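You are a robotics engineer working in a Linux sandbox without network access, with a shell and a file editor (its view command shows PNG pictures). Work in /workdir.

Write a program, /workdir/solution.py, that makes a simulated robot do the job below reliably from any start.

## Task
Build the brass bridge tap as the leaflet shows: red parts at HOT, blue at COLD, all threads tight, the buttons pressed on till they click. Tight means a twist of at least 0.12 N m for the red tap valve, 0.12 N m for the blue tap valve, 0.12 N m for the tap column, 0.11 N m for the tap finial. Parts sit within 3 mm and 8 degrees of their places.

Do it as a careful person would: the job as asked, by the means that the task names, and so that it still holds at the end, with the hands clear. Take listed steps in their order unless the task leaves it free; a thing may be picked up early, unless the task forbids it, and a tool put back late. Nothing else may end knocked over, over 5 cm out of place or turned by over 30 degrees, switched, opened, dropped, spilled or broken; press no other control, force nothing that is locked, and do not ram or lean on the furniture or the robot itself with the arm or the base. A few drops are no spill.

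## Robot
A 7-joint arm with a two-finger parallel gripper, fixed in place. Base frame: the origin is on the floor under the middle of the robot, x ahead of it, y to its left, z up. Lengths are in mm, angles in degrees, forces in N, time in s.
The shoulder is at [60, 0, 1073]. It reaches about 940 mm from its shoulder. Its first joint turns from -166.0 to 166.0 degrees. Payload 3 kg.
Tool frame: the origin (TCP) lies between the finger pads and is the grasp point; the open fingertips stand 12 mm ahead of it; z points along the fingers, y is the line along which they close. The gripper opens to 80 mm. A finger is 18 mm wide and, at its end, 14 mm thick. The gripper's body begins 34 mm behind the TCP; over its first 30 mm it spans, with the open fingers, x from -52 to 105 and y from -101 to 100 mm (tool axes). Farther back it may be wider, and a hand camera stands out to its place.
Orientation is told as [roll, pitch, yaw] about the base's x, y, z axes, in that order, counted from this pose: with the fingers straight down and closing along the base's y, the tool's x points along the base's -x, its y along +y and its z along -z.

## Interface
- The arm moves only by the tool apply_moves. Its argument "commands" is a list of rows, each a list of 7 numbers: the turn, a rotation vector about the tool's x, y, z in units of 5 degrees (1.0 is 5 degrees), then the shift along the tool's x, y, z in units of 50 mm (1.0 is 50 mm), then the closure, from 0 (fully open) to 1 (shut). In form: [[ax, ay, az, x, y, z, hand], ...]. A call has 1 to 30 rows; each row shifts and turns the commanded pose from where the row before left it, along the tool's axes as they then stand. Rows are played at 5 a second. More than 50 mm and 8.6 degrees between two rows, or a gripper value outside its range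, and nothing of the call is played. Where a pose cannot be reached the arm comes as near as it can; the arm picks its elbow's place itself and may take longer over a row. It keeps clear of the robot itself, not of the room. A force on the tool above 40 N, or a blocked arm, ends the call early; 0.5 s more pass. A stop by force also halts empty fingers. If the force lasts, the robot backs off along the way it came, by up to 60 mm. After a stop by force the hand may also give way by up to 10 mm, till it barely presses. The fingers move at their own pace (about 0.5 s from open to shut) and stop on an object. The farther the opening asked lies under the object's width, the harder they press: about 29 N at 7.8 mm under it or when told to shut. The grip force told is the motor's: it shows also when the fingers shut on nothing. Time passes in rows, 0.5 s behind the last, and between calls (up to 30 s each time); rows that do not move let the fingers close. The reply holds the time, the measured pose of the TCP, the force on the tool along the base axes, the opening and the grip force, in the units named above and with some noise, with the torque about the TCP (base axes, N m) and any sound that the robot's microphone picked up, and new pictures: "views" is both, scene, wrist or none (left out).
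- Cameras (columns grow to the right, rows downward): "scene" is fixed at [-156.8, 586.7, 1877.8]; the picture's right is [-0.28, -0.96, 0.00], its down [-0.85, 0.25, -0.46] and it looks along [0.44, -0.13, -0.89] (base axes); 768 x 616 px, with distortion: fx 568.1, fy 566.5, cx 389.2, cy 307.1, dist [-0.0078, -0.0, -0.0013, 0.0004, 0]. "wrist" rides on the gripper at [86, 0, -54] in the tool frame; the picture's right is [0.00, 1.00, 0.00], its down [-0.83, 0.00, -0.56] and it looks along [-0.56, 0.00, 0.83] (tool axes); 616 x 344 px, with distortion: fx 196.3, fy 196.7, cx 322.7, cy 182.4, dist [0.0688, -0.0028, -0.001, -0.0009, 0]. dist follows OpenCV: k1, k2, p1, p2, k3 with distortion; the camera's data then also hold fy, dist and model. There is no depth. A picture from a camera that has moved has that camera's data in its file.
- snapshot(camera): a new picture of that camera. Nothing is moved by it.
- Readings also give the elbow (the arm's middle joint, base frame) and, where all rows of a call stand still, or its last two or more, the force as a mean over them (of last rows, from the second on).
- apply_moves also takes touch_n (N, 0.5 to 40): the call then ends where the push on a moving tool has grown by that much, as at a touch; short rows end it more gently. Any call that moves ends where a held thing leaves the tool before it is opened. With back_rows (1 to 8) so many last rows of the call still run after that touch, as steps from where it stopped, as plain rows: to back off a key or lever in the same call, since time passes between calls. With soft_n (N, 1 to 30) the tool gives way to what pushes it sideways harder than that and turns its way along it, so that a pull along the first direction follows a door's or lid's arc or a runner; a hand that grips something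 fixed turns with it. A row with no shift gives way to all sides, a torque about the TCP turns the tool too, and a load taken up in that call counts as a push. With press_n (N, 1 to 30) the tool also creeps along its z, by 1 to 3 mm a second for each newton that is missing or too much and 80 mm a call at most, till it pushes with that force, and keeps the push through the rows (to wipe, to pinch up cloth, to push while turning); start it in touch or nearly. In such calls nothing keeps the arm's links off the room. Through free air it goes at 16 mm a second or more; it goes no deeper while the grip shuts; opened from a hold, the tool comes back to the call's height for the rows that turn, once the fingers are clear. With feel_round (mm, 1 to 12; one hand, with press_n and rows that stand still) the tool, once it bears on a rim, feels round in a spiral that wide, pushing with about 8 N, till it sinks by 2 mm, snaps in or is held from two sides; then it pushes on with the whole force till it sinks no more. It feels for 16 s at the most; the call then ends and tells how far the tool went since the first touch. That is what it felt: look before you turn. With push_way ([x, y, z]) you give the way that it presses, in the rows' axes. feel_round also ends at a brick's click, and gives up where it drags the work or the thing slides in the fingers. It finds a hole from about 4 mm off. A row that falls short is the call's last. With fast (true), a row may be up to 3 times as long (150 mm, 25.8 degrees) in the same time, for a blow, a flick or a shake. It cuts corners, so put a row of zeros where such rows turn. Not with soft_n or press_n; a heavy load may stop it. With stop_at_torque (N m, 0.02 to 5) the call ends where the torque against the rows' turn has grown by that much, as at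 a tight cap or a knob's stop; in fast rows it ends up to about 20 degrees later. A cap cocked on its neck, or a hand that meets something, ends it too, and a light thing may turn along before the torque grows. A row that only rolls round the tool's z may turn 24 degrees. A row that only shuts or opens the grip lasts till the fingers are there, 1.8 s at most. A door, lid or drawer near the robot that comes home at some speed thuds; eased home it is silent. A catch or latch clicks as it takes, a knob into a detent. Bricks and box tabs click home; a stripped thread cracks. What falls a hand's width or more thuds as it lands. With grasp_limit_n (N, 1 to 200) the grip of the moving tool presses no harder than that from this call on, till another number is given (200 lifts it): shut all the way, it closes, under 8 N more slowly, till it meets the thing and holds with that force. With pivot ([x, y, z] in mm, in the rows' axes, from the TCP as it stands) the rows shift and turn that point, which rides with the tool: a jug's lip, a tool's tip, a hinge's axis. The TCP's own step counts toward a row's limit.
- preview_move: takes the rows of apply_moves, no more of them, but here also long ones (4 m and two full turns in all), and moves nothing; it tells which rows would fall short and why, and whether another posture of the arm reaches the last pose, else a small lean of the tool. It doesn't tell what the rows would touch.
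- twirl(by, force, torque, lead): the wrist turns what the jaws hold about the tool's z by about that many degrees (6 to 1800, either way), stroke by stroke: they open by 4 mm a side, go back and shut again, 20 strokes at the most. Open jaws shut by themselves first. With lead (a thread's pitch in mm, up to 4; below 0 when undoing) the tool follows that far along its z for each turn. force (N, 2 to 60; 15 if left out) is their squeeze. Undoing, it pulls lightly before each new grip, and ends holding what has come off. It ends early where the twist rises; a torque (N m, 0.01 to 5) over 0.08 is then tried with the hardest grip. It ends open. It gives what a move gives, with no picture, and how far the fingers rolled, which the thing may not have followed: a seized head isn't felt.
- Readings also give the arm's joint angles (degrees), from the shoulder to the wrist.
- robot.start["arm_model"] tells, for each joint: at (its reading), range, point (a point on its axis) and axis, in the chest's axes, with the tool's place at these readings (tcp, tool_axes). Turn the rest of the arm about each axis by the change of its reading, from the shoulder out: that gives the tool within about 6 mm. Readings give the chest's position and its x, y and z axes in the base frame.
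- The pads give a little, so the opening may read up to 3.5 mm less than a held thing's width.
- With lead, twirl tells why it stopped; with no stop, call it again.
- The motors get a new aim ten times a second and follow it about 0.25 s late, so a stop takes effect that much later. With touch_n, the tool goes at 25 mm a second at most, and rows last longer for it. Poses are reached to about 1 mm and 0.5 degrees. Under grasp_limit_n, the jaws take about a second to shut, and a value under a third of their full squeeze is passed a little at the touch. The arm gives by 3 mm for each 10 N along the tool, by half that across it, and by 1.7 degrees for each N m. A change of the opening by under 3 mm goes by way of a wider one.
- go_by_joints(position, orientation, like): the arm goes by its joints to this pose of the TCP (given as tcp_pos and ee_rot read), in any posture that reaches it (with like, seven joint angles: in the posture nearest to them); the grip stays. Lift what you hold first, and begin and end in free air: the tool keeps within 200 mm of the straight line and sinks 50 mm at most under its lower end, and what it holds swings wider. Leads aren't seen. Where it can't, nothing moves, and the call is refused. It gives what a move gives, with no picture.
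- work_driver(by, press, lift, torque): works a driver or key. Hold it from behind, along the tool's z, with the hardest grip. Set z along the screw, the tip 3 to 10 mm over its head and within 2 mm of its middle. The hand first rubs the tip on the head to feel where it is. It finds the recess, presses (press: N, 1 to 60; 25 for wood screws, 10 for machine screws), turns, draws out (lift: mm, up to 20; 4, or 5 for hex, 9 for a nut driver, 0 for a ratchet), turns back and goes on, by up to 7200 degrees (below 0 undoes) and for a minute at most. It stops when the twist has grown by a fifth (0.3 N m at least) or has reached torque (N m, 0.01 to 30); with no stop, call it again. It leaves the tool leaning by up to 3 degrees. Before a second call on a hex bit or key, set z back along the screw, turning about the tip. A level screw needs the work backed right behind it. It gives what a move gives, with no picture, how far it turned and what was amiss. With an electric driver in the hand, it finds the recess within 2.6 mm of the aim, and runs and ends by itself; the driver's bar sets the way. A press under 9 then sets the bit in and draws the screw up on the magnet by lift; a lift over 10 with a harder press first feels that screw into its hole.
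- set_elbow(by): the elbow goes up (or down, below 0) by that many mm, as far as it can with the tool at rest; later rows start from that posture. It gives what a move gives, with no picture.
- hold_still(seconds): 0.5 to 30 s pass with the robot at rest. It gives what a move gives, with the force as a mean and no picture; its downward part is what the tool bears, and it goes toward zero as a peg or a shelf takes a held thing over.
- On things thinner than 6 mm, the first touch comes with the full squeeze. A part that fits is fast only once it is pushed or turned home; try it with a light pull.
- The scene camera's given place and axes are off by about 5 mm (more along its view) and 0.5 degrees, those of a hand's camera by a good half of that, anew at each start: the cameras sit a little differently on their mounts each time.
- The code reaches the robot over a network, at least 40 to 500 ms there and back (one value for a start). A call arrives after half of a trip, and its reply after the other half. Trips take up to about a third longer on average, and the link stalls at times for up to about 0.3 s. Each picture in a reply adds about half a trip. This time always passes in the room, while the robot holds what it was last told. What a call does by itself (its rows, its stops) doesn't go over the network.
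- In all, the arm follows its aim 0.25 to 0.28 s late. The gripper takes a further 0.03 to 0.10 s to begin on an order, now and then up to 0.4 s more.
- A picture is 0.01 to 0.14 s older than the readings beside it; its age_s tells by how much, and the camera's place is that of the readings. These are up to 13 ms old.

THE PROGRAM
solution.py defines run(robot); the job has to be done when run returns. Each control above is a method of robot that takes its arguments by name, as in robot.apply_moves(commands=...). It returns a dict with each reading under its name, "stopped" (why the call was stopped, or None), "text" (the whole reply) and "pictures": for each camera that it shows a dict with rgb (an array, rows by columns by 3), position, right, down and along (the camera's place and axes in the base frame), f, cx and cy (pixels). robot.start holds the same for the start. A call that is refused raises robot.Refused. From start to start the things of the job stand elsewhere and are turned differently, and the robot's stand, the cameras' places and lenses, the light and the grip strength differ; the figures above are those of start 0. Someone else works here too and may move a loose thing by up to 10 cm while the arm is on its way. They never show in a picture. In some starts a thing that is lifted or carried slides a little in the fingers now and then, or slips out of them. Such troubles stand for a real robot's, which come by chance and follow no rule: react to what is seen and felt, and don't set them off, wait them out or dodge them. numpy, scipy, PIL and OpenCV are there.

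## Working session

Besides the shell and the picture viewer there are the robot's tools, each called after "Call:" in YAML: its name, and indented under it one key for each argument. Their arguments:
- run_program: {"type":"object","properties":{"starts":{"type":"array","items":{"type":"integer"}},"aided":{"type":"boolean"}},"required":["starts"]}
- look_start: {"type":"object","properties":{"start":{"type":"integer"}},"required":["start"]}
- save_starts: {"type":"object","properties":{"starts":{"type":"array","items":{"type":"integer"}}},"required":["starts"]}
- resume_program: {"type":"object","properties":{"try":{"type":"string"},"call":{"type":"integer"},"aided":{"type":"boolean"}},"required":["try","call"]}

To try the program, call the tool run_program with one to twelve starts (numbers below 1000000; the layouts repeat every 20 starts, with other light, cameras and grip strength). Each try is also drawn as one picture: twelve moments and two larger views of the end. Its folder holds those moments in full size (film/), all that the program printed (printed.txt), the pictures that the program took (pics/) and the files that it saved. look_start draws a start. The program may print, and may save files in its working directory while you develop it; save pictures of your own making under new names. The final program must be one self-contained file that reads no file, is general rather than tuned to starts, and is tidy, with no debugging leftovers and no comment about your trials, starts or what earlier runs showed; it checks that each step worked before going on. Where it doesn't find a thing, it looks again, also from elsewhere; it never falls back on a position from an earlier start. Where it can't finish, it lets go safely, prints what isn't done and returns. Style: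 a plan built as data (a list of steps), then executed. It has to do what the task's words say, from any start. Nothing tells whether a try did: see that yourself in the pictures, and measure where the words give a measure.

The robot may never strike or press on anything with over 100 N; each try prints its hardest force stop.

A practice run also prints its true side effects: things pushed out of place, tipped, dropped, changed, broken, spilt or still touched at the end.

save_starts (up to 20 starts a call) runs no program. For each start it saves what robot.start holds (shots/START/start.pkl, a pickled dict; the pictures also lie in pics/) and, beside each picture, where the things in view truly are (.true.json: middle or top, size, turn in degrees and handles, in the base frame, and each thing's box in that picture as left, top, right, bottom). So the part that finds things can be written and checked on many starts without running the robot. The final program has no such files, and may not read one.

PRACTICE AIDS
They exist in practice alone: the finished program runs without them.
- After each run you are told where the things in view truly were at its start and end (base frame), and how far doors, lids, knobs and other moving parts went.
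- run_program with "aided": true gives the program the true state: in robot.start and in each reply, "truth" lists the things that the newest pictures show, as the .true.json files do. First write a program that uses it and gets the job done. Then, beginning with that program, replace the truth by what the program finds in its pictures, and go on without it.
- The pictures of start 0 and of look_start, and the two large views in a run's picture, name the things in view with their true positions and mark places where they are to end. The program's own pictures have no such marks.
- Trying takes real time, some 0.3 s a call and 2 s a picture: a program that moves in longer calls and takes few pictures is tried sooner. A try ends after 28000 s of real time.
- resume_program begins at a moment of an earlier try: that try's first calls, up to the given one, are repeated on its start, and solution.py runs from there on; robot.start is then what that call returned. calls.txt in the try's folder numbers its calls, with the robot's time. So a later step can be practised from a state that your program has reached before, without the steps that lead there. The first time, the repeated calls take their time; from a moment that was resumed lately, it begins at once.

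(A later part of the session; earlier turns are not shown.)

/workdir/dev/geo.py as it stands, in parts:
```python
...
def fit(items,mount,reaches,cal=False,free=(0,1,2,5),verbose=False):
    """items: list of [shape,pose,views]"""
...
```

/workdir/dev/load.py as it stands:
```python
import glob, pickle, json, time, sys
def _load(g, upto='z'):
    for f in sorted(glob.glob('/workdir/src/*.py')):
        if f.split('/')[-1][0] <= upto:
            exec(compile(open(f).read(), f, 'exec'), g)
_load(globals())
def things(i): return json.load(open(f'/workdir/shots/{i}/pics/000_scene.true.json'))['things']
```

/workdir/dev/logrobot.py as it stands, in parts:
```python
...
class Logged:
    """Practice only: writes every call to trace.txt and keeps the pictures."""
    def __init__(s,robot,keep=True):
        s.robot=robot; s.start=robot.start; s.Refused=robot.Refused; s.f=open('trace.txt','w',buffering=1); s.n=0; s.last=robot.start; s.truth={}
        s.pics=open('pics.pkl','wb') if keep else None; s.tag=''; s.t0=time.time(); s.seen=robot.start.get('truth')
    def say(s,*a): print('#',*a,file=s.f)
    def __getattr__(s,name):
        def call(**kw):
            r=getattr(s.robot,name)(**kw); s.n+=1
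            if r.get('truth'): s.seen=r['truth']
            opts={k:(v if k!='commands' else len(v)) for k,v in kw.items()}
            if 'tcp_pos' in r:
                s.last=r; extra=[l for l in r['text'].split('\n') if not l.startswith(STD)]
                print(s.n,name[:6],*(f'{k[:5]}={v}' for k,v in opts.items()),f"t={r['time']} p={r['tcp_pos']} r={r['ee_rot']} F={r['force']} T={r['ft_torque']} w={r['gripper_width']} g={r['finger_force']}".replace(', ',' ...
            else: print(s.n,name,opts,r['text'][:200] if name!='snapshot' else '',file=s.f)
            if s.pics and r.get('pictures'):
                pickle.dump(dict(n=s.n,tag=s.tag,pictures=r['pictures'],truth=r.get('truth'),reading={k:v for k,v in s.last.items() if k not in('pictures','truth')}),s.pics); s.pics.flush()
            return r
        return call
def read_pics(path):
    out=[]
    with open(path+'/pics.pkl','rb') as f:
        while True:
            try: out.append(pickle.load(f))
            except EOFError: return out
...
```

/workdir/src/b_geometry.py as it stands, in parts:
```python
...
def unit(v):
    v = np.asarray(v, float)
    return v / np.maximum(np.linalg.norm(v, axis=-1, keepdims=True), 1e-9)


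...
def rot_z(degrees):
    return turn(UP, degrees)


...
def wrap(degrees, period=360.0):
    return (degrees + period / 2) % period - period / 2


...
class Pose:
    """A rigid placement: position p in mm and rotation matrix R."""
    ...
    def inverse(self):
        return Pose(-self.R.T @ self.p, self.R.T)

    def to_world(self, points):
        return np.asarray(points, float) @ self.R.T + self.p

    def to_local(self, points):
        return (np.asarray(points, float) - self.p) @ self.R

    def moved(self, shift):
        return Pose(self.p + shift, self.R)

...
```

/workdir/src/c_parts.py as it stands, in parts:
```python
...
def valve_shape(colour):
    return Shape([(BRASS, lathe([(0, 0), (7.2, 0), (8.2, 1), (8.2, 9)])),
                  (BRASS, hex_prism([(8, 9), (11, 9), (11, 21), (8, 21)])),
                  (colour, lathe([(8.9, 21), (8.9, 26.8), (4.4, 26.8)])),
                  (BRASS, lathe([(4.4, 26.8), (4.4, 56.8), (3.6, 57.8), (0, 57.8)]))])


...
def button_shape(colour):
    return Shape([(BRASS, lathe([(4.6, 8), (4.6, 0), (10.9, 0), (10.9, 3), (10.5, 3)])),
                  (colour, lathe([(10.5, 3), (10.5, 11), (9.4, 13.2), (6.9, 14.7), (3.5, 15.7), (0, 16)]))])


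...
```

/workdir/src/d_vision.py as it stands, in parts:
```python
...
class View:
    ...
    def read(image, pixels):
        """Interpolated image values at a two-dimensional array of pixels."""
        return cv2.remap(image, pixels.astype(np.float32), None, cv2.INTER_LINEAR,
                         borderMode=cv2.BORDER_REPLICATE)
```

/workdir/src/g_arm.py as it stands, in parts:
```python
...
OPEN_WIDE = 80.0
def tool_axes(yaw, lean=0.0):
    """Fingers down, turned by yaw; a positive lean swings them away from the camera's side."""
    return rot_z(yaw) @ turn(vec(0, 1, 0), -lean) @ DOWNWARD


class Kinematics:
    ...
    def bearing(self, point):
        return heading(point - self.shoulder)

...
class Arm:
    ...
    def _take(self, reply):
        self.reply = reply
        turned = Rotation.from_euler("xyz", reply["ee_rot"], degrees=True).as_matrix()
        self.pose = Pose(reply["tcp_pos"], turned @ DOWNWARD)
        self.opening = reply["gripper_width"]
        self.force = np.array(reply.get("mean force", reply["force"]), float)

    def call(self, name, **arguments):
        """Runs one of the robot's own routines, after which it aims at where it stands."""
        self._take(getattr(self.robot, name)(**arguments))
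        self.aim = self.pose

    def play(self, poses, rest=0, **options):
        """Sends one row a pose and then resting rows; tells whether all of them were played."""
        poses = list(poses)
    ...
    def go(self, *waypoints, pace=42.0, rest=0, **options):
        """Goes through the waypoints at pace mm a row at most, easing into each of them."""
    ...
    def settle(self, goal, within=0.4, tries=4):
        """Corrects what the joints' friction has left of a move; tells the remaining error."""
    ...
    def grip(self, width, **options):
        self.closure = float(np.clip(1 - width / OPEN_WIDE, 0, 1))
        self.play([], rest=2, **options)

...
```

```bash
cd /workdir; cat > dev/mech.py <<'EOF'
import sys; sys.path.insert(0,'/workdir/dev')
from geo import *
from logrobot import *
SH={}
def shape(n):
    if n not in SH:
        SH[n]={'bridge tap body':body_shape,'valve seat':seat_shape,'valve cover':cover_shape,'cross handle':handle_shape,'spout seal':seal_shape,'swan spout':spout_shape,
        'red tap valve':lambda:valve_shape(RED),'blue tap valve':lambda:valve_shape(BLUE),'red tap button':lambda:button_shape(RED),'blue tap button':lambda:button_shape(BLUE),
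        'tap column':column_shape,'tap finial':finial_shape}[n]()
    return SH[n]
def view_pose(target,dist,yaw,lean=0):
    R=tool_axes(yaw,lean); cam=vec(86,0,-54); along=unit(vec(-0.45,0,0.89))
    return Pose(target-R@(cam+along*dist),R)
class M:
    def __init__(s,robot,layout,state=None):
        s.r=Logged(robot); s.a=Arm(s.r); s.th=things(layout); s.k=s.a.kinematics; s.say=s.r.say; s.safe=1075
        if state:
            d=pickle.load(open(state,'rb')); s.a.mount.p,s.a.mount.R=d['mount']; s.body=Pose(*d['body'])
    def travel(s,goal,rest=2):
        a=s.a; z=max(s.safe,goal.p[2],a.aim.p[2]); w=[]
        if np.linalg.norm((goal.p-a.aim.p)[:2])>5:
            if a.aim.p[2]<z-1: w.append(Pose((*a.aim.p[:2],z),a.aim.R))
            if goal.p[2]<z-1: w.append(Pose((*goal.p[:2],z),goal.R))
        return a.go(*w,goal,rest=rest)
    def look(s,tag=''):
        s.r.tag=tag; return s.a.look()
    def calibrate(s):
        t=s.th[0]; B=vec(*t['centre'][:2],994); az=s.k.bearing(B); vs=[]
        for yaw,lean,d in ((0,0,190),(-70,0,200),(0,-25,180),(60,-20,200),(130,0,200)):
            s.a.go(view_pose(B,d,az+yaw,lean),rest=2); vs.append(s.look('body'))
        it=[[shape(t['name']),Pose((*t['centre'][:2],903.7),rot_z(t['yaw'])),vs]]
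        fit(it,s.a.mount,[6,6,4,3,3,2,2,2,1.5,1.5],cal=True); s.body=it[0][1]
        s.say('body',s.body.p.round(2),round(s.body.yaw,2),'mount',s.a.mount.p.round(2))
        pickle.dump(dict(mount=(s.a.mount.p,s.a.mount.R),body=(s.body.p,s.body.R)),open('state.pkl','wb'))
    def locate(s,i,free=(0,1),pose=None):
        t=s.th[i]; sh=shape(t['name']); foot,top=t['foot_top_z']; c=vec(*t['centre']); az=s.k.bearing(c)
        yaw=t['yaw']+(30 if 'tap valve' in t['name'] else 0)
        pose=pose or Pose((*c[:2],foot-0.3),rot_z(yaw)); vs=[]
        for dy in (-40,45):
            s.travel(Pose((*c[:2],top+25),tool_axes(az+dy))) if not vs else s.a.go(Pose((*c[:2],top+25),tool_axes(az+dy)),rest=2)
            vs.append(s.look(f'loc{i}'))
        it=[[sh,pose,vs]]; fit(it,s.a.mount,[4,3,2,2,1.5,1.5],free=free)
        s.say('located',t['name'],it[0][1].p.round(2),round(it[0][1].yaw,1),'truth',t['centre'],t['yaw']); return it[0][1]
    def pick(s,name,pose,h,yaw,width,opening,limit=200,squeeze=0):
        a=s.a; g=Pose(pose.at(h),tool_axes(yaw)); top=pose.at(shape(name).high[2])[2]
        above=Pose((*g.p[:2],max(top+18,g.p[2]+10)),g.R)
        a.closure=1-opening/80; a.go(above,rest=2); s.say('settle',a.settle(above))
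        a.go(g,pace=12,rest=2); s.say('settle',a.settle(g), (a.pose.p-g.p).round(2))
        a.grip(squeeze,grasp_limit_n=limit); a.play([],rest=2)
        held=a.pose.inverse()@pose; held.p[1]=0
        a.go(a.aim.moved((0,0,40)),pace=15,rest=2)
        return s.inhand(name,held)
    def inhand(s,name,held,free=(0,1,2)):
        v=s.look('held'); it=[[shape(name),s.a.pose@held,[v]]]
        s.say('held guess',held.p.round(2),'w',s.a.opening)
        return held
    def tool_for(s,held,p,yaw):
        R=tool_axes(yaw); return Pose(p-R@held.p,R)
EOF
cat > solution.py <<'EOF'
import sys; sys.path.insert(0,'/workdir/dev')
from mech import *
def run(robot):
    m=M(robot,18); a=m.a; m.calibrate()
    for i,side in ((1,-1),(4,1)):
        p=m.locate(i); az=m.k.bearing(p.p)
        held=m.pick('valve seat',p,17.5,az+45,18,34)
        rim=m.body.to_world(vec(85*side,0,90))
        g=m.tool_for(held,rim+(0,0,5),m.k.bearing(rim)+(0 if side<0 else 45))
        m.travel(g); m.say('settle',a.settle(g),(a.pose.p-g.p).round(2)); m.look('over')
        for dz in (3,6,8,10):
            a.go(g.moved((0,0,-dz)),pace=2,rest=2,touch_n=5); m.say((a.pose.p-g.p).round(2))
        m.look('in')
        a.grip(30); m.look('released'); a.go(a.aim.moved((0,0,35)),rest=2); m.look('after')
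        m.say([t for t in m.r.seen if 'seat' in t['name']])
    for i,side in ((10,-1),):
        name=m.th[i]['name']
        p=m.locate(i,free=(0,1,5)); az=m.k.bearing(p.p)
        yaw=az+wrap(p.yaw-az,60)
        held=m.pick(name,p,27,yaw,22,40)
        rim=m.body.to_world(vec(85*side,0,90))
        g=m.tool_for(held,rim+(0,0,5),m.k.bearing(rim)+45)
        m.travel(g); m.say('settle',a.settle(g),(a.pose.p-g.p).round(2)); m.look('over')
        a.go(g.moved((0,0,-15)),pace=2,rest=2,touch_n=4); m.say((a.pose.p-g.p).round(2)); m.look('touch')
        a.call('twirl',by=360,force=15,torque=0.2,lead=1.5); m.look('tw')
        m.say([t for t in m.r.seen if name in t['name']])
        a.call('twirl',by=1080,force=15,torque=0.2,lead=1.5); m.look('tw')
        m.say([t for t in m.r.seen if name in t['name']])
        a.go(a.aim.moved((0,0,50)),rest=2); m.look('after')
EOF
```

```text
(no output)
```

Call:
run_program:
  starts: [18]
  aided: true

```text
start 18: the program ran to its end; ended at 234 s after 101 calls; force stops 0; side effects: bt valve red is still touched; picture: runs/005_start18/film.png
truly, at the start (base frame, mm): bridge tap body middle [678.0, 108.0, 949.0], turned 94.0 degrees; valve seat middle [533.0, 160.0, 910.0], turned 84.0 degrees; valve cover middle [521.0, -344.0, 917.0], turned -2.0 degrees; cross handle middle [478.0, 65.0, 912.0], turned -123.0 degrees; valve seat middle [685.0, 415.0, 910.0], turned -177.0 degrees; valve cover middle [694.0, -121.0, 917.0], turned -150.0 degrees; cross handle middle [461.0, -233.0, 924.0], turned -18.0 degrees; spout seal middle [454.0, -97.0, 920.0], turned -148.0 degrees; swan spout middle [606.0, -162.0, 948.0], turned 1.0 degrees; spout seal middle [442.0, -166.0, 920.0], turned 112.0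 degrees; red tap valve middle [709.0, 335.0, 933.0], turned -18.0 degrees; red tap button middle [665.0, 342.0, 912.0], turned -12.0 degrees; blue tap valve middle [449.0, 506.0, 933.0], turned -90.0 degrees; blue tap button middle [587.0, 363.0, 930.0], turned 87.0 degrees; tap column middle [522.0, 502.0, 968.0], turned 125.0 degrees; tap finial middle [514.0, 232.0, 921.0], turned -78.0 degrees
truly, at the end (base frame, mm): bridge tap body middle [679.0, 95.0, 974.0], turned 93.0 degrees; valve cover middle [521.0, -344.0, 917.0], turned -2.0 degrees; cross handle middle [478.0, 65.0, 912.0], turned -123.0 degrees; valve cover middle [694.0, -121.0, 917.0], turned -150.0 degrees; cross handle middle [461.0, -233.0, 924.0], turned -18.0 degrees; spout seal middle [454.0, -97.0, 920.0], turned -148.0 degrees; swan spout middle [606.0, -162.0, 948.0], turned 1.0 degrees; spout seal middle [442.0, -166.0, 920.0], turned 112.0 degrees; red tap valve middle [682.0, 26.0, 1057.0], turned 16.0 degrees; red tap button middle [665.0, 342.0, 912.0], turned -12.0 degrees; blue tap valve middle [449.0, 506.0, 933.0], turned -90.0 degrees; tap column middle [522.0, 502.0, 968.0], turned 125.0 degrees; tap finial middle [514.0, 232.0, 921.0], turned -78.0 degrees; leaflet middle [872.0, 105.0, 1037.0], turned -90.0 degrees; parts board middle [537.0, -178.0, 924.0], turned -89.0 degrees; parts block middle [550.0, 370.0, 913.0], turned -90.0 degrees
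```

```bash
cd /workdir; cut -c1-420 runs/005_start18/trace.txt | awk 'NR<=12 || NR>=24' | head -130
```

```text
1 apply_ comma=8 t=2.3 p=[677.1,108.1,1109.7] r=[0.1,0.0,9.9] F=[0.7,0.3,0.4] T=[0.01,0.03,-0.01] w=80.0 g=0.0 mean force: [0.28, -0.09, 0.15]
2 snapshot {'camera': 'wrist'} 
3 apply_ comma=13 t=6.2 p=[675.6,111.1,1119.3] r=[0.1,0.2,-60.1] F=[0.5,-0.1,0.7] T=[-0.03,-0.01,0.0] w=80.0 g=0.1 mean force: [-0.2, -0.01, -0.07]
4 snapshot {'camera': 'wrist'} 
5 apply_ comma=14 t=10.3 p=[723.4,115.8,1089.2] r=[-1.1,24.1,7.3] F=[0.2,-0.3,-1.0] T=[0.01,0.04,-0.01] w=80.0 g=0.1 mean force: [0.05, 0.06, 0.6]
6 snapshot {'camera': 'wrist'} 
7 apply_ comma=12 t=14.0 p=[689.0,146.7,1113.3] r=[-1.4,20.5,67.5] F=[-0.5,0.0,0.3] T=[0.02,-0.01,0.01] w=80.0 g=0.0 mean force: [0.2, 0.04, 0.2]
8 snapshot {'camera': 'wrist'} 
9 apply_ comma=14 t=18.1 p=[678.1,109.1,1118.9] r=[-0.2,1.5,137.7] F=[0.2,-0.4,0.2] T=[-0.04,0.01,-0.02] w=80.0 g=0.0 mean force: [-0.21, 0.32, -0.01]
10 snapshot {'camera': 'wrist'} 
# body [678.34 108.25 903.06] 94.28 mount [-2.27  3.01  0.16]
11 apply_ comma=30 t=25.8 p=[532.5,165.2,957.2] r=[-0.5,-1.4,-23.4] F=[0.3,-0.1,0.8] T=[0.0,0.01,0.01] w=80.0 g=0.2
21 apply_ comma=4 t=40.5 p=[534.0,158.0,921.0] r=[0.1,0.3,63.7] F=[0.3,0.1,0.0] T=[0.03,-0.02,-0.02] w=33.9 g=0.0 mean force: [-0.13, -0.14, -0.14]
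22 apply_ comma=2 t=41.8 p=[534.0,159.8,921.9] r=[-0.1,-0.2,63.7] F=[0.4,0.6,-0.1] T=[0.05,0.02,0.0] w=33.9 g=0.1
# settle 0.3812614105796577 [ 0.15 -0.02  0.7 ]
23 apply_ comma=2 grasp=200 t=43.1 p=[534.0,159.8,921.9] r=[-0.1,-0.2,63.7] F=[-0.2,0.4,-0.2] T=[-0.01,0.0,-0.03] w=16.4 g=22.4 mean force: [0.26, 0.26, 0.08]
24 apply_ comma=2 t=44.4 p=[534.0,159.8,921.9] r=[-0.1,-0.2,63.7] F=[-0.5,0.2,-0.1] T=[0.0,0.01,-0.02] w=16.4 g=22.3 mean force: [-0.02, -0.15, -0.07]
25 apply_ comma=6 t=46.4 p=[534.3,160.1,961.9] r=[-0.1,-0.2,63.7] F=[-0.9,1.1,-0.3] T=[0.03,0.02,0.0] w=16.4 g=21.9 mean force: [-0.09, 0.13, -0.21]
26 snapshot {'camera': 'wrist'} 
# held guess [ 0.11  0.   18.2 ] w 16.4
27 apply_ comma=18 t=51.2 p=[685.9,24.0,1017.1] r=[0.2,-0.1,2.3] F=[0.7,0.6,-1.0] T=[0.0,-0.03,0.02] w=16.4 g=21.9 mean force: [0.14, 0.07, -0.62]
28 apply_ comma=2 t=52.5 p=[684.1,22.3,1016.9] r=[0.2,-0.1,1.8] F=[0.3,-0.2,0.1] T=[-0.03,0.03,0.0] w=16.4 g=21.3
29 apply_ comma=2 t=53.7 p=[684.9,23.1,1015.9] r=[-0.2,0.2,2.3] F=[0.2,0.1,-0.3] T=[0.04,0.01,0.02] w=16.4 g=21.6
30 apply_ comma=2 t=54.9 p=[683.4,24.7,1015.9] r=[0.2,-0.1,2.3] F=[-0.7,0.6,-0.6] T=[-0.01,0.0,-0.02] w=16.4 g=22.0
31 apply_ comma=2 t=56.1 p=[684.8,23.0,1016.2] r=[-0.1,0.1,1.9] F=[1.2,0.0,0.2] T=[0.0,0.0,0.02] w=16.4 g=22.4
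# settle 0.493049780743197 [ 0.01 -0.49 -0.06]
32 snapshot {'camera': 'wrist'} 
33 apply_ comma=4 touch=5 t=58.1 p=[685.2,23.6,1013.0] r=[-0.1,0.1,1.9] F=[-0.4,-0.2,0.1] T=[0.0,0.0,0.04] w=16.4 g=21.6 mean force: [-0.41, -0.02, -0.2]
# [ 0.41  0.11 -3.26]
34 apply_ comma=4 touch=5 t=59.7 p=[685.1,23.3,1009.7] r=[-0.1,0.1,1.9] F=[-0.3,0.6,-0.4] T=[-0.01,-0.03,-0.02] w=16.4 g=21.9 mean force: [-0.18, -0.12, -0.17]
# [ 0.31 -0.19 -6.56]
35 apply_ comma=3 touch=5 t=61.1 p=[684.5,22.9,1007.5] r=[-0.1,0.1,1.9] F=[-0.4,-0.6,0.2] T=[0.0,0.02,0.02] w=16.4 g=21.3 mean force: [0.14, -0.22, -0.26]
# [-0.29 -0.59 -8.76]
36 apply_ comma=3 touch=5 t=62.5 p=[685.1,23.4,1006.3] r=[0.0,0.0,1.9] F=[-0.3,-0.5,2.2] T=[0.04,-0.01,0.03] w=16.4 g=21.7 mean force: [-0.57, -0.08, 2.34]
# [ 0.31 -0.09 -9.96]
37 snapshot {'camera': 'wrist'} 
38 apply_ comma=2 t=64.4 p=[685.1,23.4,1006.3] r=[0.0,0.0,1.9] F=[-0.9,-0.2,3.8] T=[0.0,0.02,0.02] w=29.4 g=0.3 mean force: [-0.86, 0.02, 3.34]
39 snapshot {'camera': 'wrist'} 
40 apply_ comma=3 t=66.3 p=[685.6,23.3,1038.2] r=[0.0,0.0,1.9] F=[-1.4,-0.1,-0.3] T=[-0.01,0.02,-0.01] w=29.3 g=0.1 mean force: [-0.21, -0.13, 0.5]
41 snapshot {'camera': 'wrist'} 
# [{'name': 'valve seat', 'centre': [685.0, 23.0, 978.0], 'size': [18.0, 18.0, 12.0], 'yaw': 21.0, 'tilt': 0, 'foot_top_z': [972.0, 984.0]}, {'name': 'valve seat', 'centre': [685.0, 415.0, 910.0], 'size': [18.0, 18.0, 12.0], 'yaw': -177.0, 'tilt': 0, 'foot_top_z': [904.0, 916.0]}]
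42 apply_ comma=19 t=71.4 p=[689.2,414.3,940.4] r=[-0.2,0.0,-6.7] F=[0.3,-0.1,0.0] T=[-0.02,-0.02,-0.01] w=29.3 g=0.0 mean force: [0.19, 0.25, -0.16]
43 snapshot {'camera': 'wrist'} 
44 apply_ comma=16 t=75.9 p=[687.3,413.0,939.0] r=[-0.2,0.3,78.2] F=[-0.3,0.8,0.3] T=[0.02,-0.03,0.01] w=29.3 g=0.1 mean force: [-0.11, 0.16, 0.09]
45 snapshot {'camera': 'wrist'} 
# located valve seat [685.99 415.06 903.7 ] -177.0 truth [685.0, 415.0, 910.0] -177.0
46 apply_ comma=3 t=77.8 p=[688.8,413.9,930.8] r=[-0.2,0.3,78.2] F=[0.8,0.7,0.2] T=[-0.02,0.01,-0.02] w=33.7 g=0.1 mean force: [-0.09, -0.17, -0.34]
47 apply_ comma=2 t=79.0 p=[686.0,414.8,933.8] r=[0.2,0.0,78.7] F=[-0.9,0.0,0.2] T=[0.0,-0.02,-0.01] w=33.7 g=0.1
# settle 0.2654679834069198
48 apply_ comma=4 t=80.6 p=[685.6,415.4,922.1] r=[0.2,0.0,78.6] F=[1.2,-0.4,-0.3] T=[-0.04,-0.01,-0.02] w=33.7 g=0.0 mean force: [-0.09, -0.13, -0.22]
49 apply_ comma=2 t=81.8 p=[686.3,414.5,919.8] r=[0.2,0.0,78.6] F=[0.2,-0.1,0.8] T=[-0.02,0.03,-0.02] w=33.7 g=0.1
50 apply_ comma=2 t=83.0 p=[686.3,414.7,922.1] r=[-0.2,-0.1,78.6] F=[-0.1,-0.1,0.6] T=[0.01,0.01,0.01] w=33.7 g=0.1
51 apply_ comma=2 t=84.2 p=[686.2,414.7,920.7] r=[-0.2,-0.1,78.6] F=[0.6,-0.5,-0.8] T=[-0.02,-0.03,0.01] w=33.7 g=0.1
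52 apply_ comma=2 t=85.4 p=[685.7,415.5,921.8] r=[0.1,0.3,78.6] F=[0.2,-0.6,0.1] T=[-0.01,-0.02,0.02] w=33.7 g=0.0
# settle 0.6044419379886771 [-0.29  0.44  0.6 ]
53 apply_ comma=2 grasp=200 t=86.8 p=[685.6,415.5,921.8] r=[0.1,0.3,78.6] F=[-0.3,-0.4,0.0] T=[0.02,-0.01,0.0] w=16.5 g=21.2 mean force: [0.09, -0.33, -0.01]
54 apply_ comma=2 t=88.0 p=[685.6,415.5,921.8] r=[0.1,0.3,78.6] F=[-0.8,-0.3,-0.7] T=[-0.02,-0.01,-0.03] w=16.5 g=21.8 mean force: [0.08, -0.19, 0.01]
55 apply_ comma=6 t=90.0 p=[685.4,415.5,962.8] r=[0.1,0.3,78.6] F=[0.6,0.0,0.3] T=[0.0,0.0,0.02] w=16.5 g=21.5 mean force: [0.18, -0.38, 0.24]
56 snapshot {'camera': 'wrist'} 
# held guess [ 0.26  0.   18.1 ] w 16.5
57 apply_ comma=15 t=94.3 p=[672.0,193.6,1017.1] r=[0.1,0.2,62.3] F=[0.6,0.1,0.3] T=[-0.02,0.0,-0.01] w=16.5 g=22.4 mean force: [-0.01, 0.17, -0.16]
58 apply_ comma=2 t=95.5 p=[671.2,192.9,1016.2] r=[-0.1,-0.1,62.7] F=[-0.1,-0.4,-0.3] T=[0.01,0.0,0.02] w=16.5 g=21.7
59 apply_ comma=2 t=96.7 p=[672.3,193.6,1016.9] r=[-0.1,-0.1,62.7] F=[-0.6,-0.1,0.2] T=[-0.04,0.01,0.0] w=16.5 g=21.6
60 apply_ comma=2 t=97.9 p=[672.2,193.6,1015.8] r=[0.1,0.4,62.2] F=[0.3,1.0,0.4] T=[-0.04,0.0,-0.01] w=16.5 g=21.7
61 apply_ comma=2 t=99.2 p=[672.4,193.4,1017.4] r=[-0.1,-0.1,62.7] F=[-0.5,-0.5,-0.2] T=[-0.02,-0.02,-0.01] w=16.5 g=22.5
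# settle 0.6941610490118912 [0.27 0.15 1.24]
62 snapshot {'camera': 'wrist'} 
63 apply_ comma=4 touch=5 t=101.2 p=[671.0,193.4,1015.0] r=[-0.1,-0.1,62.7] F=[0.1,-0.2,-0.2] T=[-0.01,0.0,0.01] w=16.5 g=22.3 mean force: [-0.11, -0.23, 0.07]
# [-1.13  0.15 -1.16]
64 apply_ comma=4 touch=5 t=102.8 p=[671.2,193.6,1011.2] r=[-0.1,0.0,62.7] F=[0.6,0.0,-0.5] T=[0.0,-0.02,0.01] w=16.5 g=21.9 mean force: [0.08, 0.17, -0.16]
# [-0.93  0.35 -4.96]
65 apply_ comma=3 touch=5 t=104.2 p=[671.1,193.6,1009.1] r=[-0.1,0.0,62.7] F=[-0.2,-0.3,-0.7] T=[-0.02,-0.02,-0.01] w=16.5 g=22.4 mean force: [-0.19, -0.33, 0.08]
# [-1.03  0.35 -7.06]
66 apply_ comma=3 touch=5 t=105.7 p=[671.1,193.4,1006.4] r=[-0.1,0.0,62.7] F=[0.0,-0.9,0.3] T=[0.04,0.02,-0.01] w=16.5 g=22.1 mean force: [-0.2, 0.07, -0.03]
# [-1.03  0.15 -9.76]
67 snapshot {'camera': 'wrist'} 
68 apply_ comma=2 t=107.5 p=[671.2,193.3,1006.5] r=[0.4,-0.2,62.7] F=[-1.2,-0.4,-0.3] T=[-0.03,0.03,-0.06] w=30.6 g=0.0 mean force: [-0.2, 0.02, -0.11]
69 snapshot {'camera': 'wrist'} 
70 apply_ comma=3 t=109.4 p=[670.3,191.4,1042.0] r=[0.4,-0.2,62.7] F=[0.1,-0.2,1.1] T=[0.02,0.0,-0.03] w=30.6 g=0.0 mean force: [0.09, -0.26, 0.59]
71 snapshot {'camera': 'wrist'} 
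# [{'name': 'valve seat', 'centre': [685.0, 23.0, 978.0], 'size': [18.0, 18.0, 12.0], 'yaw': 21.0, 'tilt': 0, 'foot_top_z': [972.0, 984.0]}, {'name': 'valve seat', 'centre': [671.0, 193.0, 978.0], 'size': [18.0, 18.0, 12.0], 'yaw': 168.0, 'tilt': 0, 'foot_top_z': [972.0, 984.0]}]
72 apply_ comma=19 t=114.5 p=[708.1,334.5,987.4] r=[0.2,0.0,-12.7] F=[-0.5,0.0,-0.6] T=[-0.01,0.0,-0.03] w=30.6 g=0.1 mean force: [0.0, 0.09, 0.13]
73 snapshot {'camera': 'wrist'} 
74 apply_ comma=16 t=119.0 p=[708.7,334.7,987.0] r=[0.0,-0.3,72.3] F=[0.2,-0.2,1.2] T=[-0.01,0.01,0.02] w=30.6 g=0.0 mean force: [0.11, 0.09, -0.04]
75 snapshot {'camera': 'wrist'} 
# located red tap valve [709.77 335.03 903.7 ] 9.5 truth [709.0, 335.0, 933.0] -18.0
76 apply_ comma=12 t=122.7 p=[709.3,335.6,981.1] r=[0.2,-0.3,9.6] F=[-1.7,1.8,-0.1] T=[0.01,0.0,-0.01] w=39.4 g=0.2 mean force: [-0.09, -0.02, 0.11]
77 apply_ comma=2 t=123.9 p=[709.5,335.8,979.0] r=[-0.1,0.2,9.6] F=[-0.1,0.3,0.2] T=[-0.01,-0.02,0.0] w=39.4 g=0.0
78 apply_ comma=2 t=125.2 p=[710.7,334.9,980.0] r=[-0.1,0.2,9.6] F=[-0.5,0.5,-0.1] T=[0.02,-0.02,-0.01] w=39.4 g=0.1
79 apply_ comma=2 t=126.3 p=[708.2,334.3,979.3] r=[0.2,-0.3,9.6] F=[0.5,-0.1,0.1] T=[-0.02,-0.02,-0.03] w=39.4 g=0.0
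80 apply_ comma=2 t=127.6 p=[709.8,335.7,979.9] r=[-0.1,0.2,9.1] F=[1.0,-0.7,-0.6] T=[0.0,0.0,0.02] w=39.4 g=0.1
# settle 0.7036281288236292
81 apply_ comma=8 t=130.0 p=[710.3,335.4,930.4] r=[-0.1,0.2,9.1] F=[0.4,0.2,-0.1] T=[0.0,0.01,-0.02] w=39.4 g=0.1 mean force: [-0.07, 0.11, -0.38]
82 apply_ comma=2 t=131.2 p=[709.4,334.6,931.3] r=[0.2,-0.3,9.9] F=[0.5,-0.2,-0.7] T=[0.0,-0.01,0.01] w=39.4 g=0.0
83 apply_ comma=2 t=132.4 p=[709.9,335.2,930.2] r=[-0.1,0.2,9.4] F=[0.7,0.5,-0.5] T=[0.02,0.01,-0.02] w=39.4 g=0.1
# settle 0.3319540870741752 [ 0.13  0.17 -0.5 ]
84 apply_ comma=2 grasp=200 t=133.8 p=[709.9,335.2,930.1] r=[-0.1,0.2,9.4] F=[-0.7,0.7,-1.0] T=[0.01,0.02,-0.01] w=21.9 g=21.9 mean force: [0.09, 0.1, -0.02]
85 apply_ comma=2 t=135.0 p=[709.9,335.2,930.1] r=[-0.1,0.2,9.4] F=[0.1,0.0,0.0] T=[-0.01,0.02,-0.01] w=21.9 g=21.8 mean force: [-0.16, 0.0, 0.19]
86 apply_ comma=6 t=137.0 p=[710.7,333.7,971.6] r=[-0.1,0.2,9.5] F=[0.0,0.3,-2.1] T=[0.03,-0.02,0.01] w=21.9 g=21.6 mean force: [-0.18, -0.12, -0.44]
87 snapshot {'camera': 'wrist'} 
# held guess [ 0.07  0.   26.4 ] w 21.9
88 apply_ comma=17 t=141.7 p=[684.1,24.7,1025.9] r=[0.0,0.3,46.8] F=[0.8,-0.2,-1.0] T=[0.01,-0.03,0.0] w=21.9 g=21.6 mean force: [-0.21, 0.03, -0.74]
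89 apply_ comma=2 t=142.9 p=[685.8,23.1,1022.8] r=[0.0,-0.2,47.3] F=[-0.1,-0.7,-0.4] T=[0.01,0.04,-0.01] w=21.9 g=22.0
90 apply_ comma=2 t=144.1 p=[683.6,23.8,1023.7] r=[0.0,-0.2,47.3] F=[-0.2,0.0,-0.6] T=[-0.04,0.0,0.0] w=21.9 g=21.4
91 apply_ comma=2 t=145.3 p=[685.2,23.6,1024.3] r=[0.0,0.3,47.3] F=[0.0,-0.8,0.0] T=[-0.02,0.01,0.01] w=21.9 g=21.7
92 apply_ comma=2 t=146.5 p=[684.7,23.3,1025.5] r=[0.0,0.0,47.0] F=[-0.3,0.2,-0.6] T=[0.01,0.0,0.01] w=21.9 g=22.1
# settle 0.5712444021861869 [-0.03 -0.24  1.04]
93 snapshot {'camera': 'wrist'} 
94 apply_ comma=11 touch=4 t=149.0 p=[684.7,23.7,1017.5] r=[0.0,0.1,47.0] F=[0.4,-0.1,0.1] T=[-0.01,0.02,-0.01] w=21.9 g=22.3 stopped in row 6: the force on the tool changed by as much as was asked; the commanded pose now lies on the row's line, as far along as the tool got
# [-0.03  0.16 -6.96]
95 snapshot {'camera': 'wrist'} 
96 twirl by=360 force=15 torqu=0.2 lead=1.5 t=176.3 p=[684.1,22.6,1015.8] r=[0.3,-0.2,46.4] F=[0.1,-0.2,-0.1] T=[-0.01,0.05,0.02] w=34.8 g=0.0 mean force: [0.11, -0.29, 0.11] fingers rolled: 360.0 strokes: 4
97 snapshot {'camera': 'wrist'} 
# [{'name': 'red tap valve', 'centre': [684.0, 23.0, 1019.0], 'size': [22.0, 25.0, 58.0], 'yaw': 17.0, 'tilt': 0, 'foot_top_z': [990.0, 1048.0]}]
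98 twirl by=1080 force=15 torqu=0.2 lead=1.5 t=231.2 p=[683.7,23.0,1011.8] r=[0.3,-0.5,106.2] F=[0.1,0.5,0.0] T=[-0.02,0.03,0.03] w=34.8 g=0.1 mean force: [0.03, -0.02, 0.01] fingers rolled: 709.0 strokes: 7 stopped: the twist at the wrist rose to the torque asked for
99 snapshot {'camera': 'wrist'} 
# [{'name': 'red tap valve', 'centre': [684.0, 23.0, 1015.0], 'size': [22.0, 25.0, 58.0], 'yaw': 17.0, 'tilt': 0, 'foot_top_z': [986.0, 1044.0]}]
100 apply_ comma=4 t=233.3 p=[682.9,23.7,1056.4] r=[0.9,-0.8,106.3] F=[0.5,3.8,-18.7] T=[-0.02,0.03,0.02] w=21.3 g=22.3 mean force: [-0.87, 3.24, -17.34]
101 snapshot {'camera': 'wrist'} 
```

```bash
cd /workdir; cat > dev/show.py <<'EOF'
import sys; sys.path.insert(0,'/workdir/dev')
import cv2, numpy as np
from logrobot import read_pics
def grid(ims,n):
    ims=list(ims); ims+=[np.zeros_like(ims[0])]*(-len(ims)%n)
    return np.vstack([np.hstack(ims[k:k+n]) for k in range(0,len(ims),n)])
P=read_pics(sys.argv[1]); ns=[int(x) for x in sys.argv[2].split(',')] if sys.argv[2]!='all' else [p['n'] for p in P]
crop=[int(x) for x in sys.argv[3].split(',')] if len(sys.argv)>3 else [0,0,616,344]; z=float(sys.argv[4]) if len(sys.argv)>4 else 1
ims=[]
for p in P:
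    if p['n'] in ns and 'wrist' in p['pictures']:
        im=p['pictures']['wrist']['rgb'][crop[1]:crop[3],crop[0]:crop[2],::-1]
        im=cv2.resize(im,None,fx=z,fy=z,interpolation=cv2.INTER_CUBIC); cv2.putText(im,f"{p['n']} {p['tag']}",(3,14),0,0.5,(0,255,255),1); ims.append(im)
cv2.imwrite('/workdir/tmp/a.png',grid(ims,max(1,1500//ims[0].shape[1])))
EOF
python dev/show.py runs/005_start18 26,32,37,39,41,71,87,93,95,97,99 240,90,410,260 2.2
```

```text
(no output)
```

View /workdir/tmp/a.png

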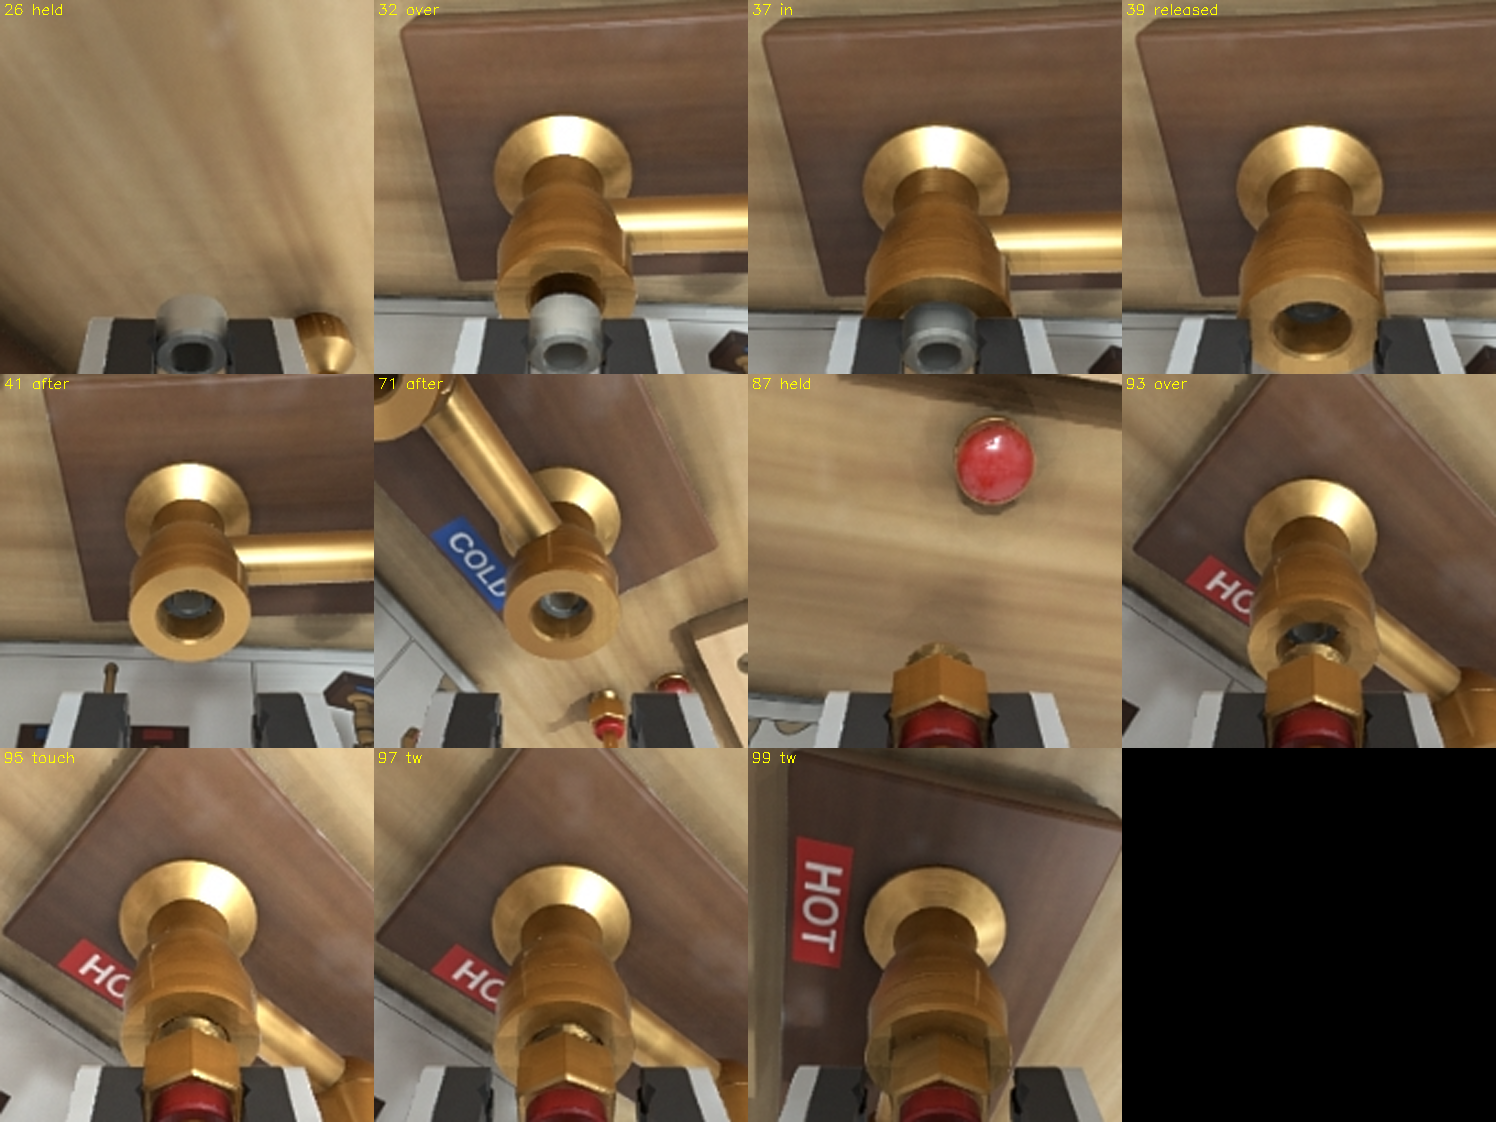

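```bash
cd /workdir; cp runs/005_start18/state.pkl tmp/state18.pkl
python - <<'EOF'
s=open('/workdir/src/g_arm.py').read()
s=s.replace('''        self._take(getattr(self.robot, name)(**arguments))
        self.aim = self.pose
''','''        self._take(getattr(self.robot, name)(**arguments))
        self.aim = self.pose
        if name == "twirl":
            self.closure = float(np.clip(1 - self.opening / OPEN_WIDE, 0, 1))
''')
open('/workdir/src/g_arm.py','w').write(s)
EOF
cat >> dev/mech.py <<'EOF'
    def truth(s,name): s.say([(t['centre'],t['yaw'],t['tilt'],t['foot_top_z']) for t in s.r.seen if name in t['name']])
    def put(s,held,x,entry,final,yaw,touch=5):
        a=s.a; p=s.body.to_world(vec(x,0,entry+4)); g=s.tool_for(held,p,yaw)
        s.travel(g); s.say('settle',round(a.settle(g,0.6),2),(a.pose.p-g.p).round(2)); s.look('over')
        ok=a.go(a.aim.moved((0,0,final-entry-4)),pace=2,rest=2,touch_n=touch)
        s.say('foot at',s.body.to_local((a.pose@held).p).round(2),'wanted',x,final,ok); s.look('down')
    def leave(s,name,width,up=45):
        a=s.a; a.grip(width); a.go(a.aim.moved((0,0,up)),rest=2); s.look('after'); s.truth(name)
EOF
cat > solution.py <<'EOF'
import sys; sys.path.insert(0,'/workdir/dev')
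from mech import *
def run(robot):
    m=M(robot,18,'/workdir/tmp/state18.pkl'); a=m.a; m.safe=1110
    a.go(a.aim.moved((0,0,50)),rest=2)
    az0=m.k.bearing(m.body.p)
    for i,side in ((12,1),):
        name=m.th[i]['name']
        p=m.locate(i,free=(0,1,5)); az=m.k.bearing(p.p)
        held=m.pick(name,p,27,az+wrap(p.yaw-az,60),22,40)
        m.put(held,85*side,90,80,az0+45,4)
        a.call('twirl',by=1500,force=15,torque=0.2,lead=2); m.look('tw'); m.leave(name,40)
    for i,side in ((2,-1),(5,1)):
        name=m.th[i]['name']; p=m.locate(i); az=m.k.bearing(p.p)
        held=m.pick(name,p,19,az,35,52)
        m.put(held,85*side,140,90,az0); m.leave(name,50,60)
    for i,side in ((3,-1),(6,1)):
        name=m.th[i]['name']; p=m.locate(i,free=(0,1,5)); az=m.k.bearing(p.p)
        held=m.pick(name,p,15,az+wrap(p.yaw+45-az,90),29,50)
        m.put(held,85*side,140,117,az0+wrap(m.body.yaw+45-az0,90)); m.leave(name,50)
    for i,side in ((11,-1),(13,1)):
        name=m.th[i]['name']; p=m.locate(i); az=m.k.bearing(p.p)
        held=m.pick(name,p,15,az+(0 if side<0 else 60),22,38)
        m.put(held,85*side,140,131,az0); m.leave(name,40,25)
        a.grip(0)
        g=Pose(m.body.to_world(vec(85*side,0,133+16+12+10)),a.aim.R); a.go(g,rest=2); a.settle(g,0.6)
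        for f in (5,10,15,20,25):
            a.go(a.aim.moved((0,0,-15)),pace=1.5,rest=2,touch_n=f if f==5 else 6); m.say(m.body.to_local(a.pose.p).round(2))
            if 'click' in a.reply['text']: break
        a.go(a.aim.moved((0,0,35)),rest=2); a.grip(50); m.look('pressed'); m.truth(name)
EOF
```

```text
(no output)
```

Call:
resume_program:
  try: "005_start18"
  call: 98
  aided: true

```text
start 18: the program ran to its end; ended at 654 s after 214 calls; force stops 0; side effects: none; picture: runs/006_start18/film.png
truly, at the start (base frame, mm): bridge tap body middle [678.0, 108.0, 949.0], turned 94.0 degrees; valve seat middle [533.0, 160.0, 910.0], turned 84.0 degrees; valve cover middle [521.0, -344.0, 917.0], turned -2.0 degrees; cross handle middle [478.0, 65.0, 912.0], turned -123.0 degrees; valve seat middle [685.0, 415.0, 910.0], turned -177.0 degrees; valve cover middle [694.0, -121.0, 917.0], turned -150.0 degrees; cross handle middle [461.0, -233.0, 924.0], turned -18.0 degrees; spout seal middle [454.0, -97.0, 920.0], turned -148.0 degrees; swan spout middle [606.0, -162.0, 948.0], turned 1.0 degrees; spout seal middle [442.0, -166.0, 920.0], turned 112.0 degrees; red tap valve middle [709.0, 335.0, 933.0], turned -18.0 degrees; red tap button middle [665.0, 342.0, 912.0], turned -12.0 degrees; blue tap valve middle [449.0, 506.0, 933.0], turned -90.0 degrees; blue tap button middle [587.0, 363.0, 930.0], turned 87.0 degrees; tap column middle [522.0, 502.0, 968.0], turned 125.0 degrees; tap finial middle [514.0, 232.0, 921.0], turned -78.0 degrees
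truly, at the end (base frame, mm): bridge tap body middle [677.0, 108.0, 949.0], turned 94.0 degrees; valve cover middle [684.0, 22.0, 1007.0], turned 44.0 degrees; cross handle middle [684.0, 23.0, 1029.0], turned -86.0 degrees; valve cover middle [670.0, 192.0, 1007.0], turned -127.0 degrees; cross handle middle [671.0, 193.0, 1029.0], turned 95.0 degrees; spout seal middle [454.0, -97.0, 920.0], turned -148.0 degrees; swan spout middle [606.0, -162.0, 948.0], turned 1.0 degrees; spout seal middle [442.0, -166.0, 920.0], turned 112.0 degrees; red tap button middle [684.0, 23.0, 1045.0], turned -32.0 degrees; blue tap button middle [671.0, 193.0, 1045.0], turned 2.0 degrees; tap column middle [520.0, 583.0, 919.0], turned -176.0 degrees; tap finial middle [514.0, 232.0, 921.0], turned -78.0 degrees; leaflet middle [872.0, 105.0, 1037.0], turned -90.0 degrees; parts block middle [550.0, 370.0, 913.0], turned -90.0 degrees; parts board middle [537.0, -178.0, 924.0], turned -89.0 degrees
```

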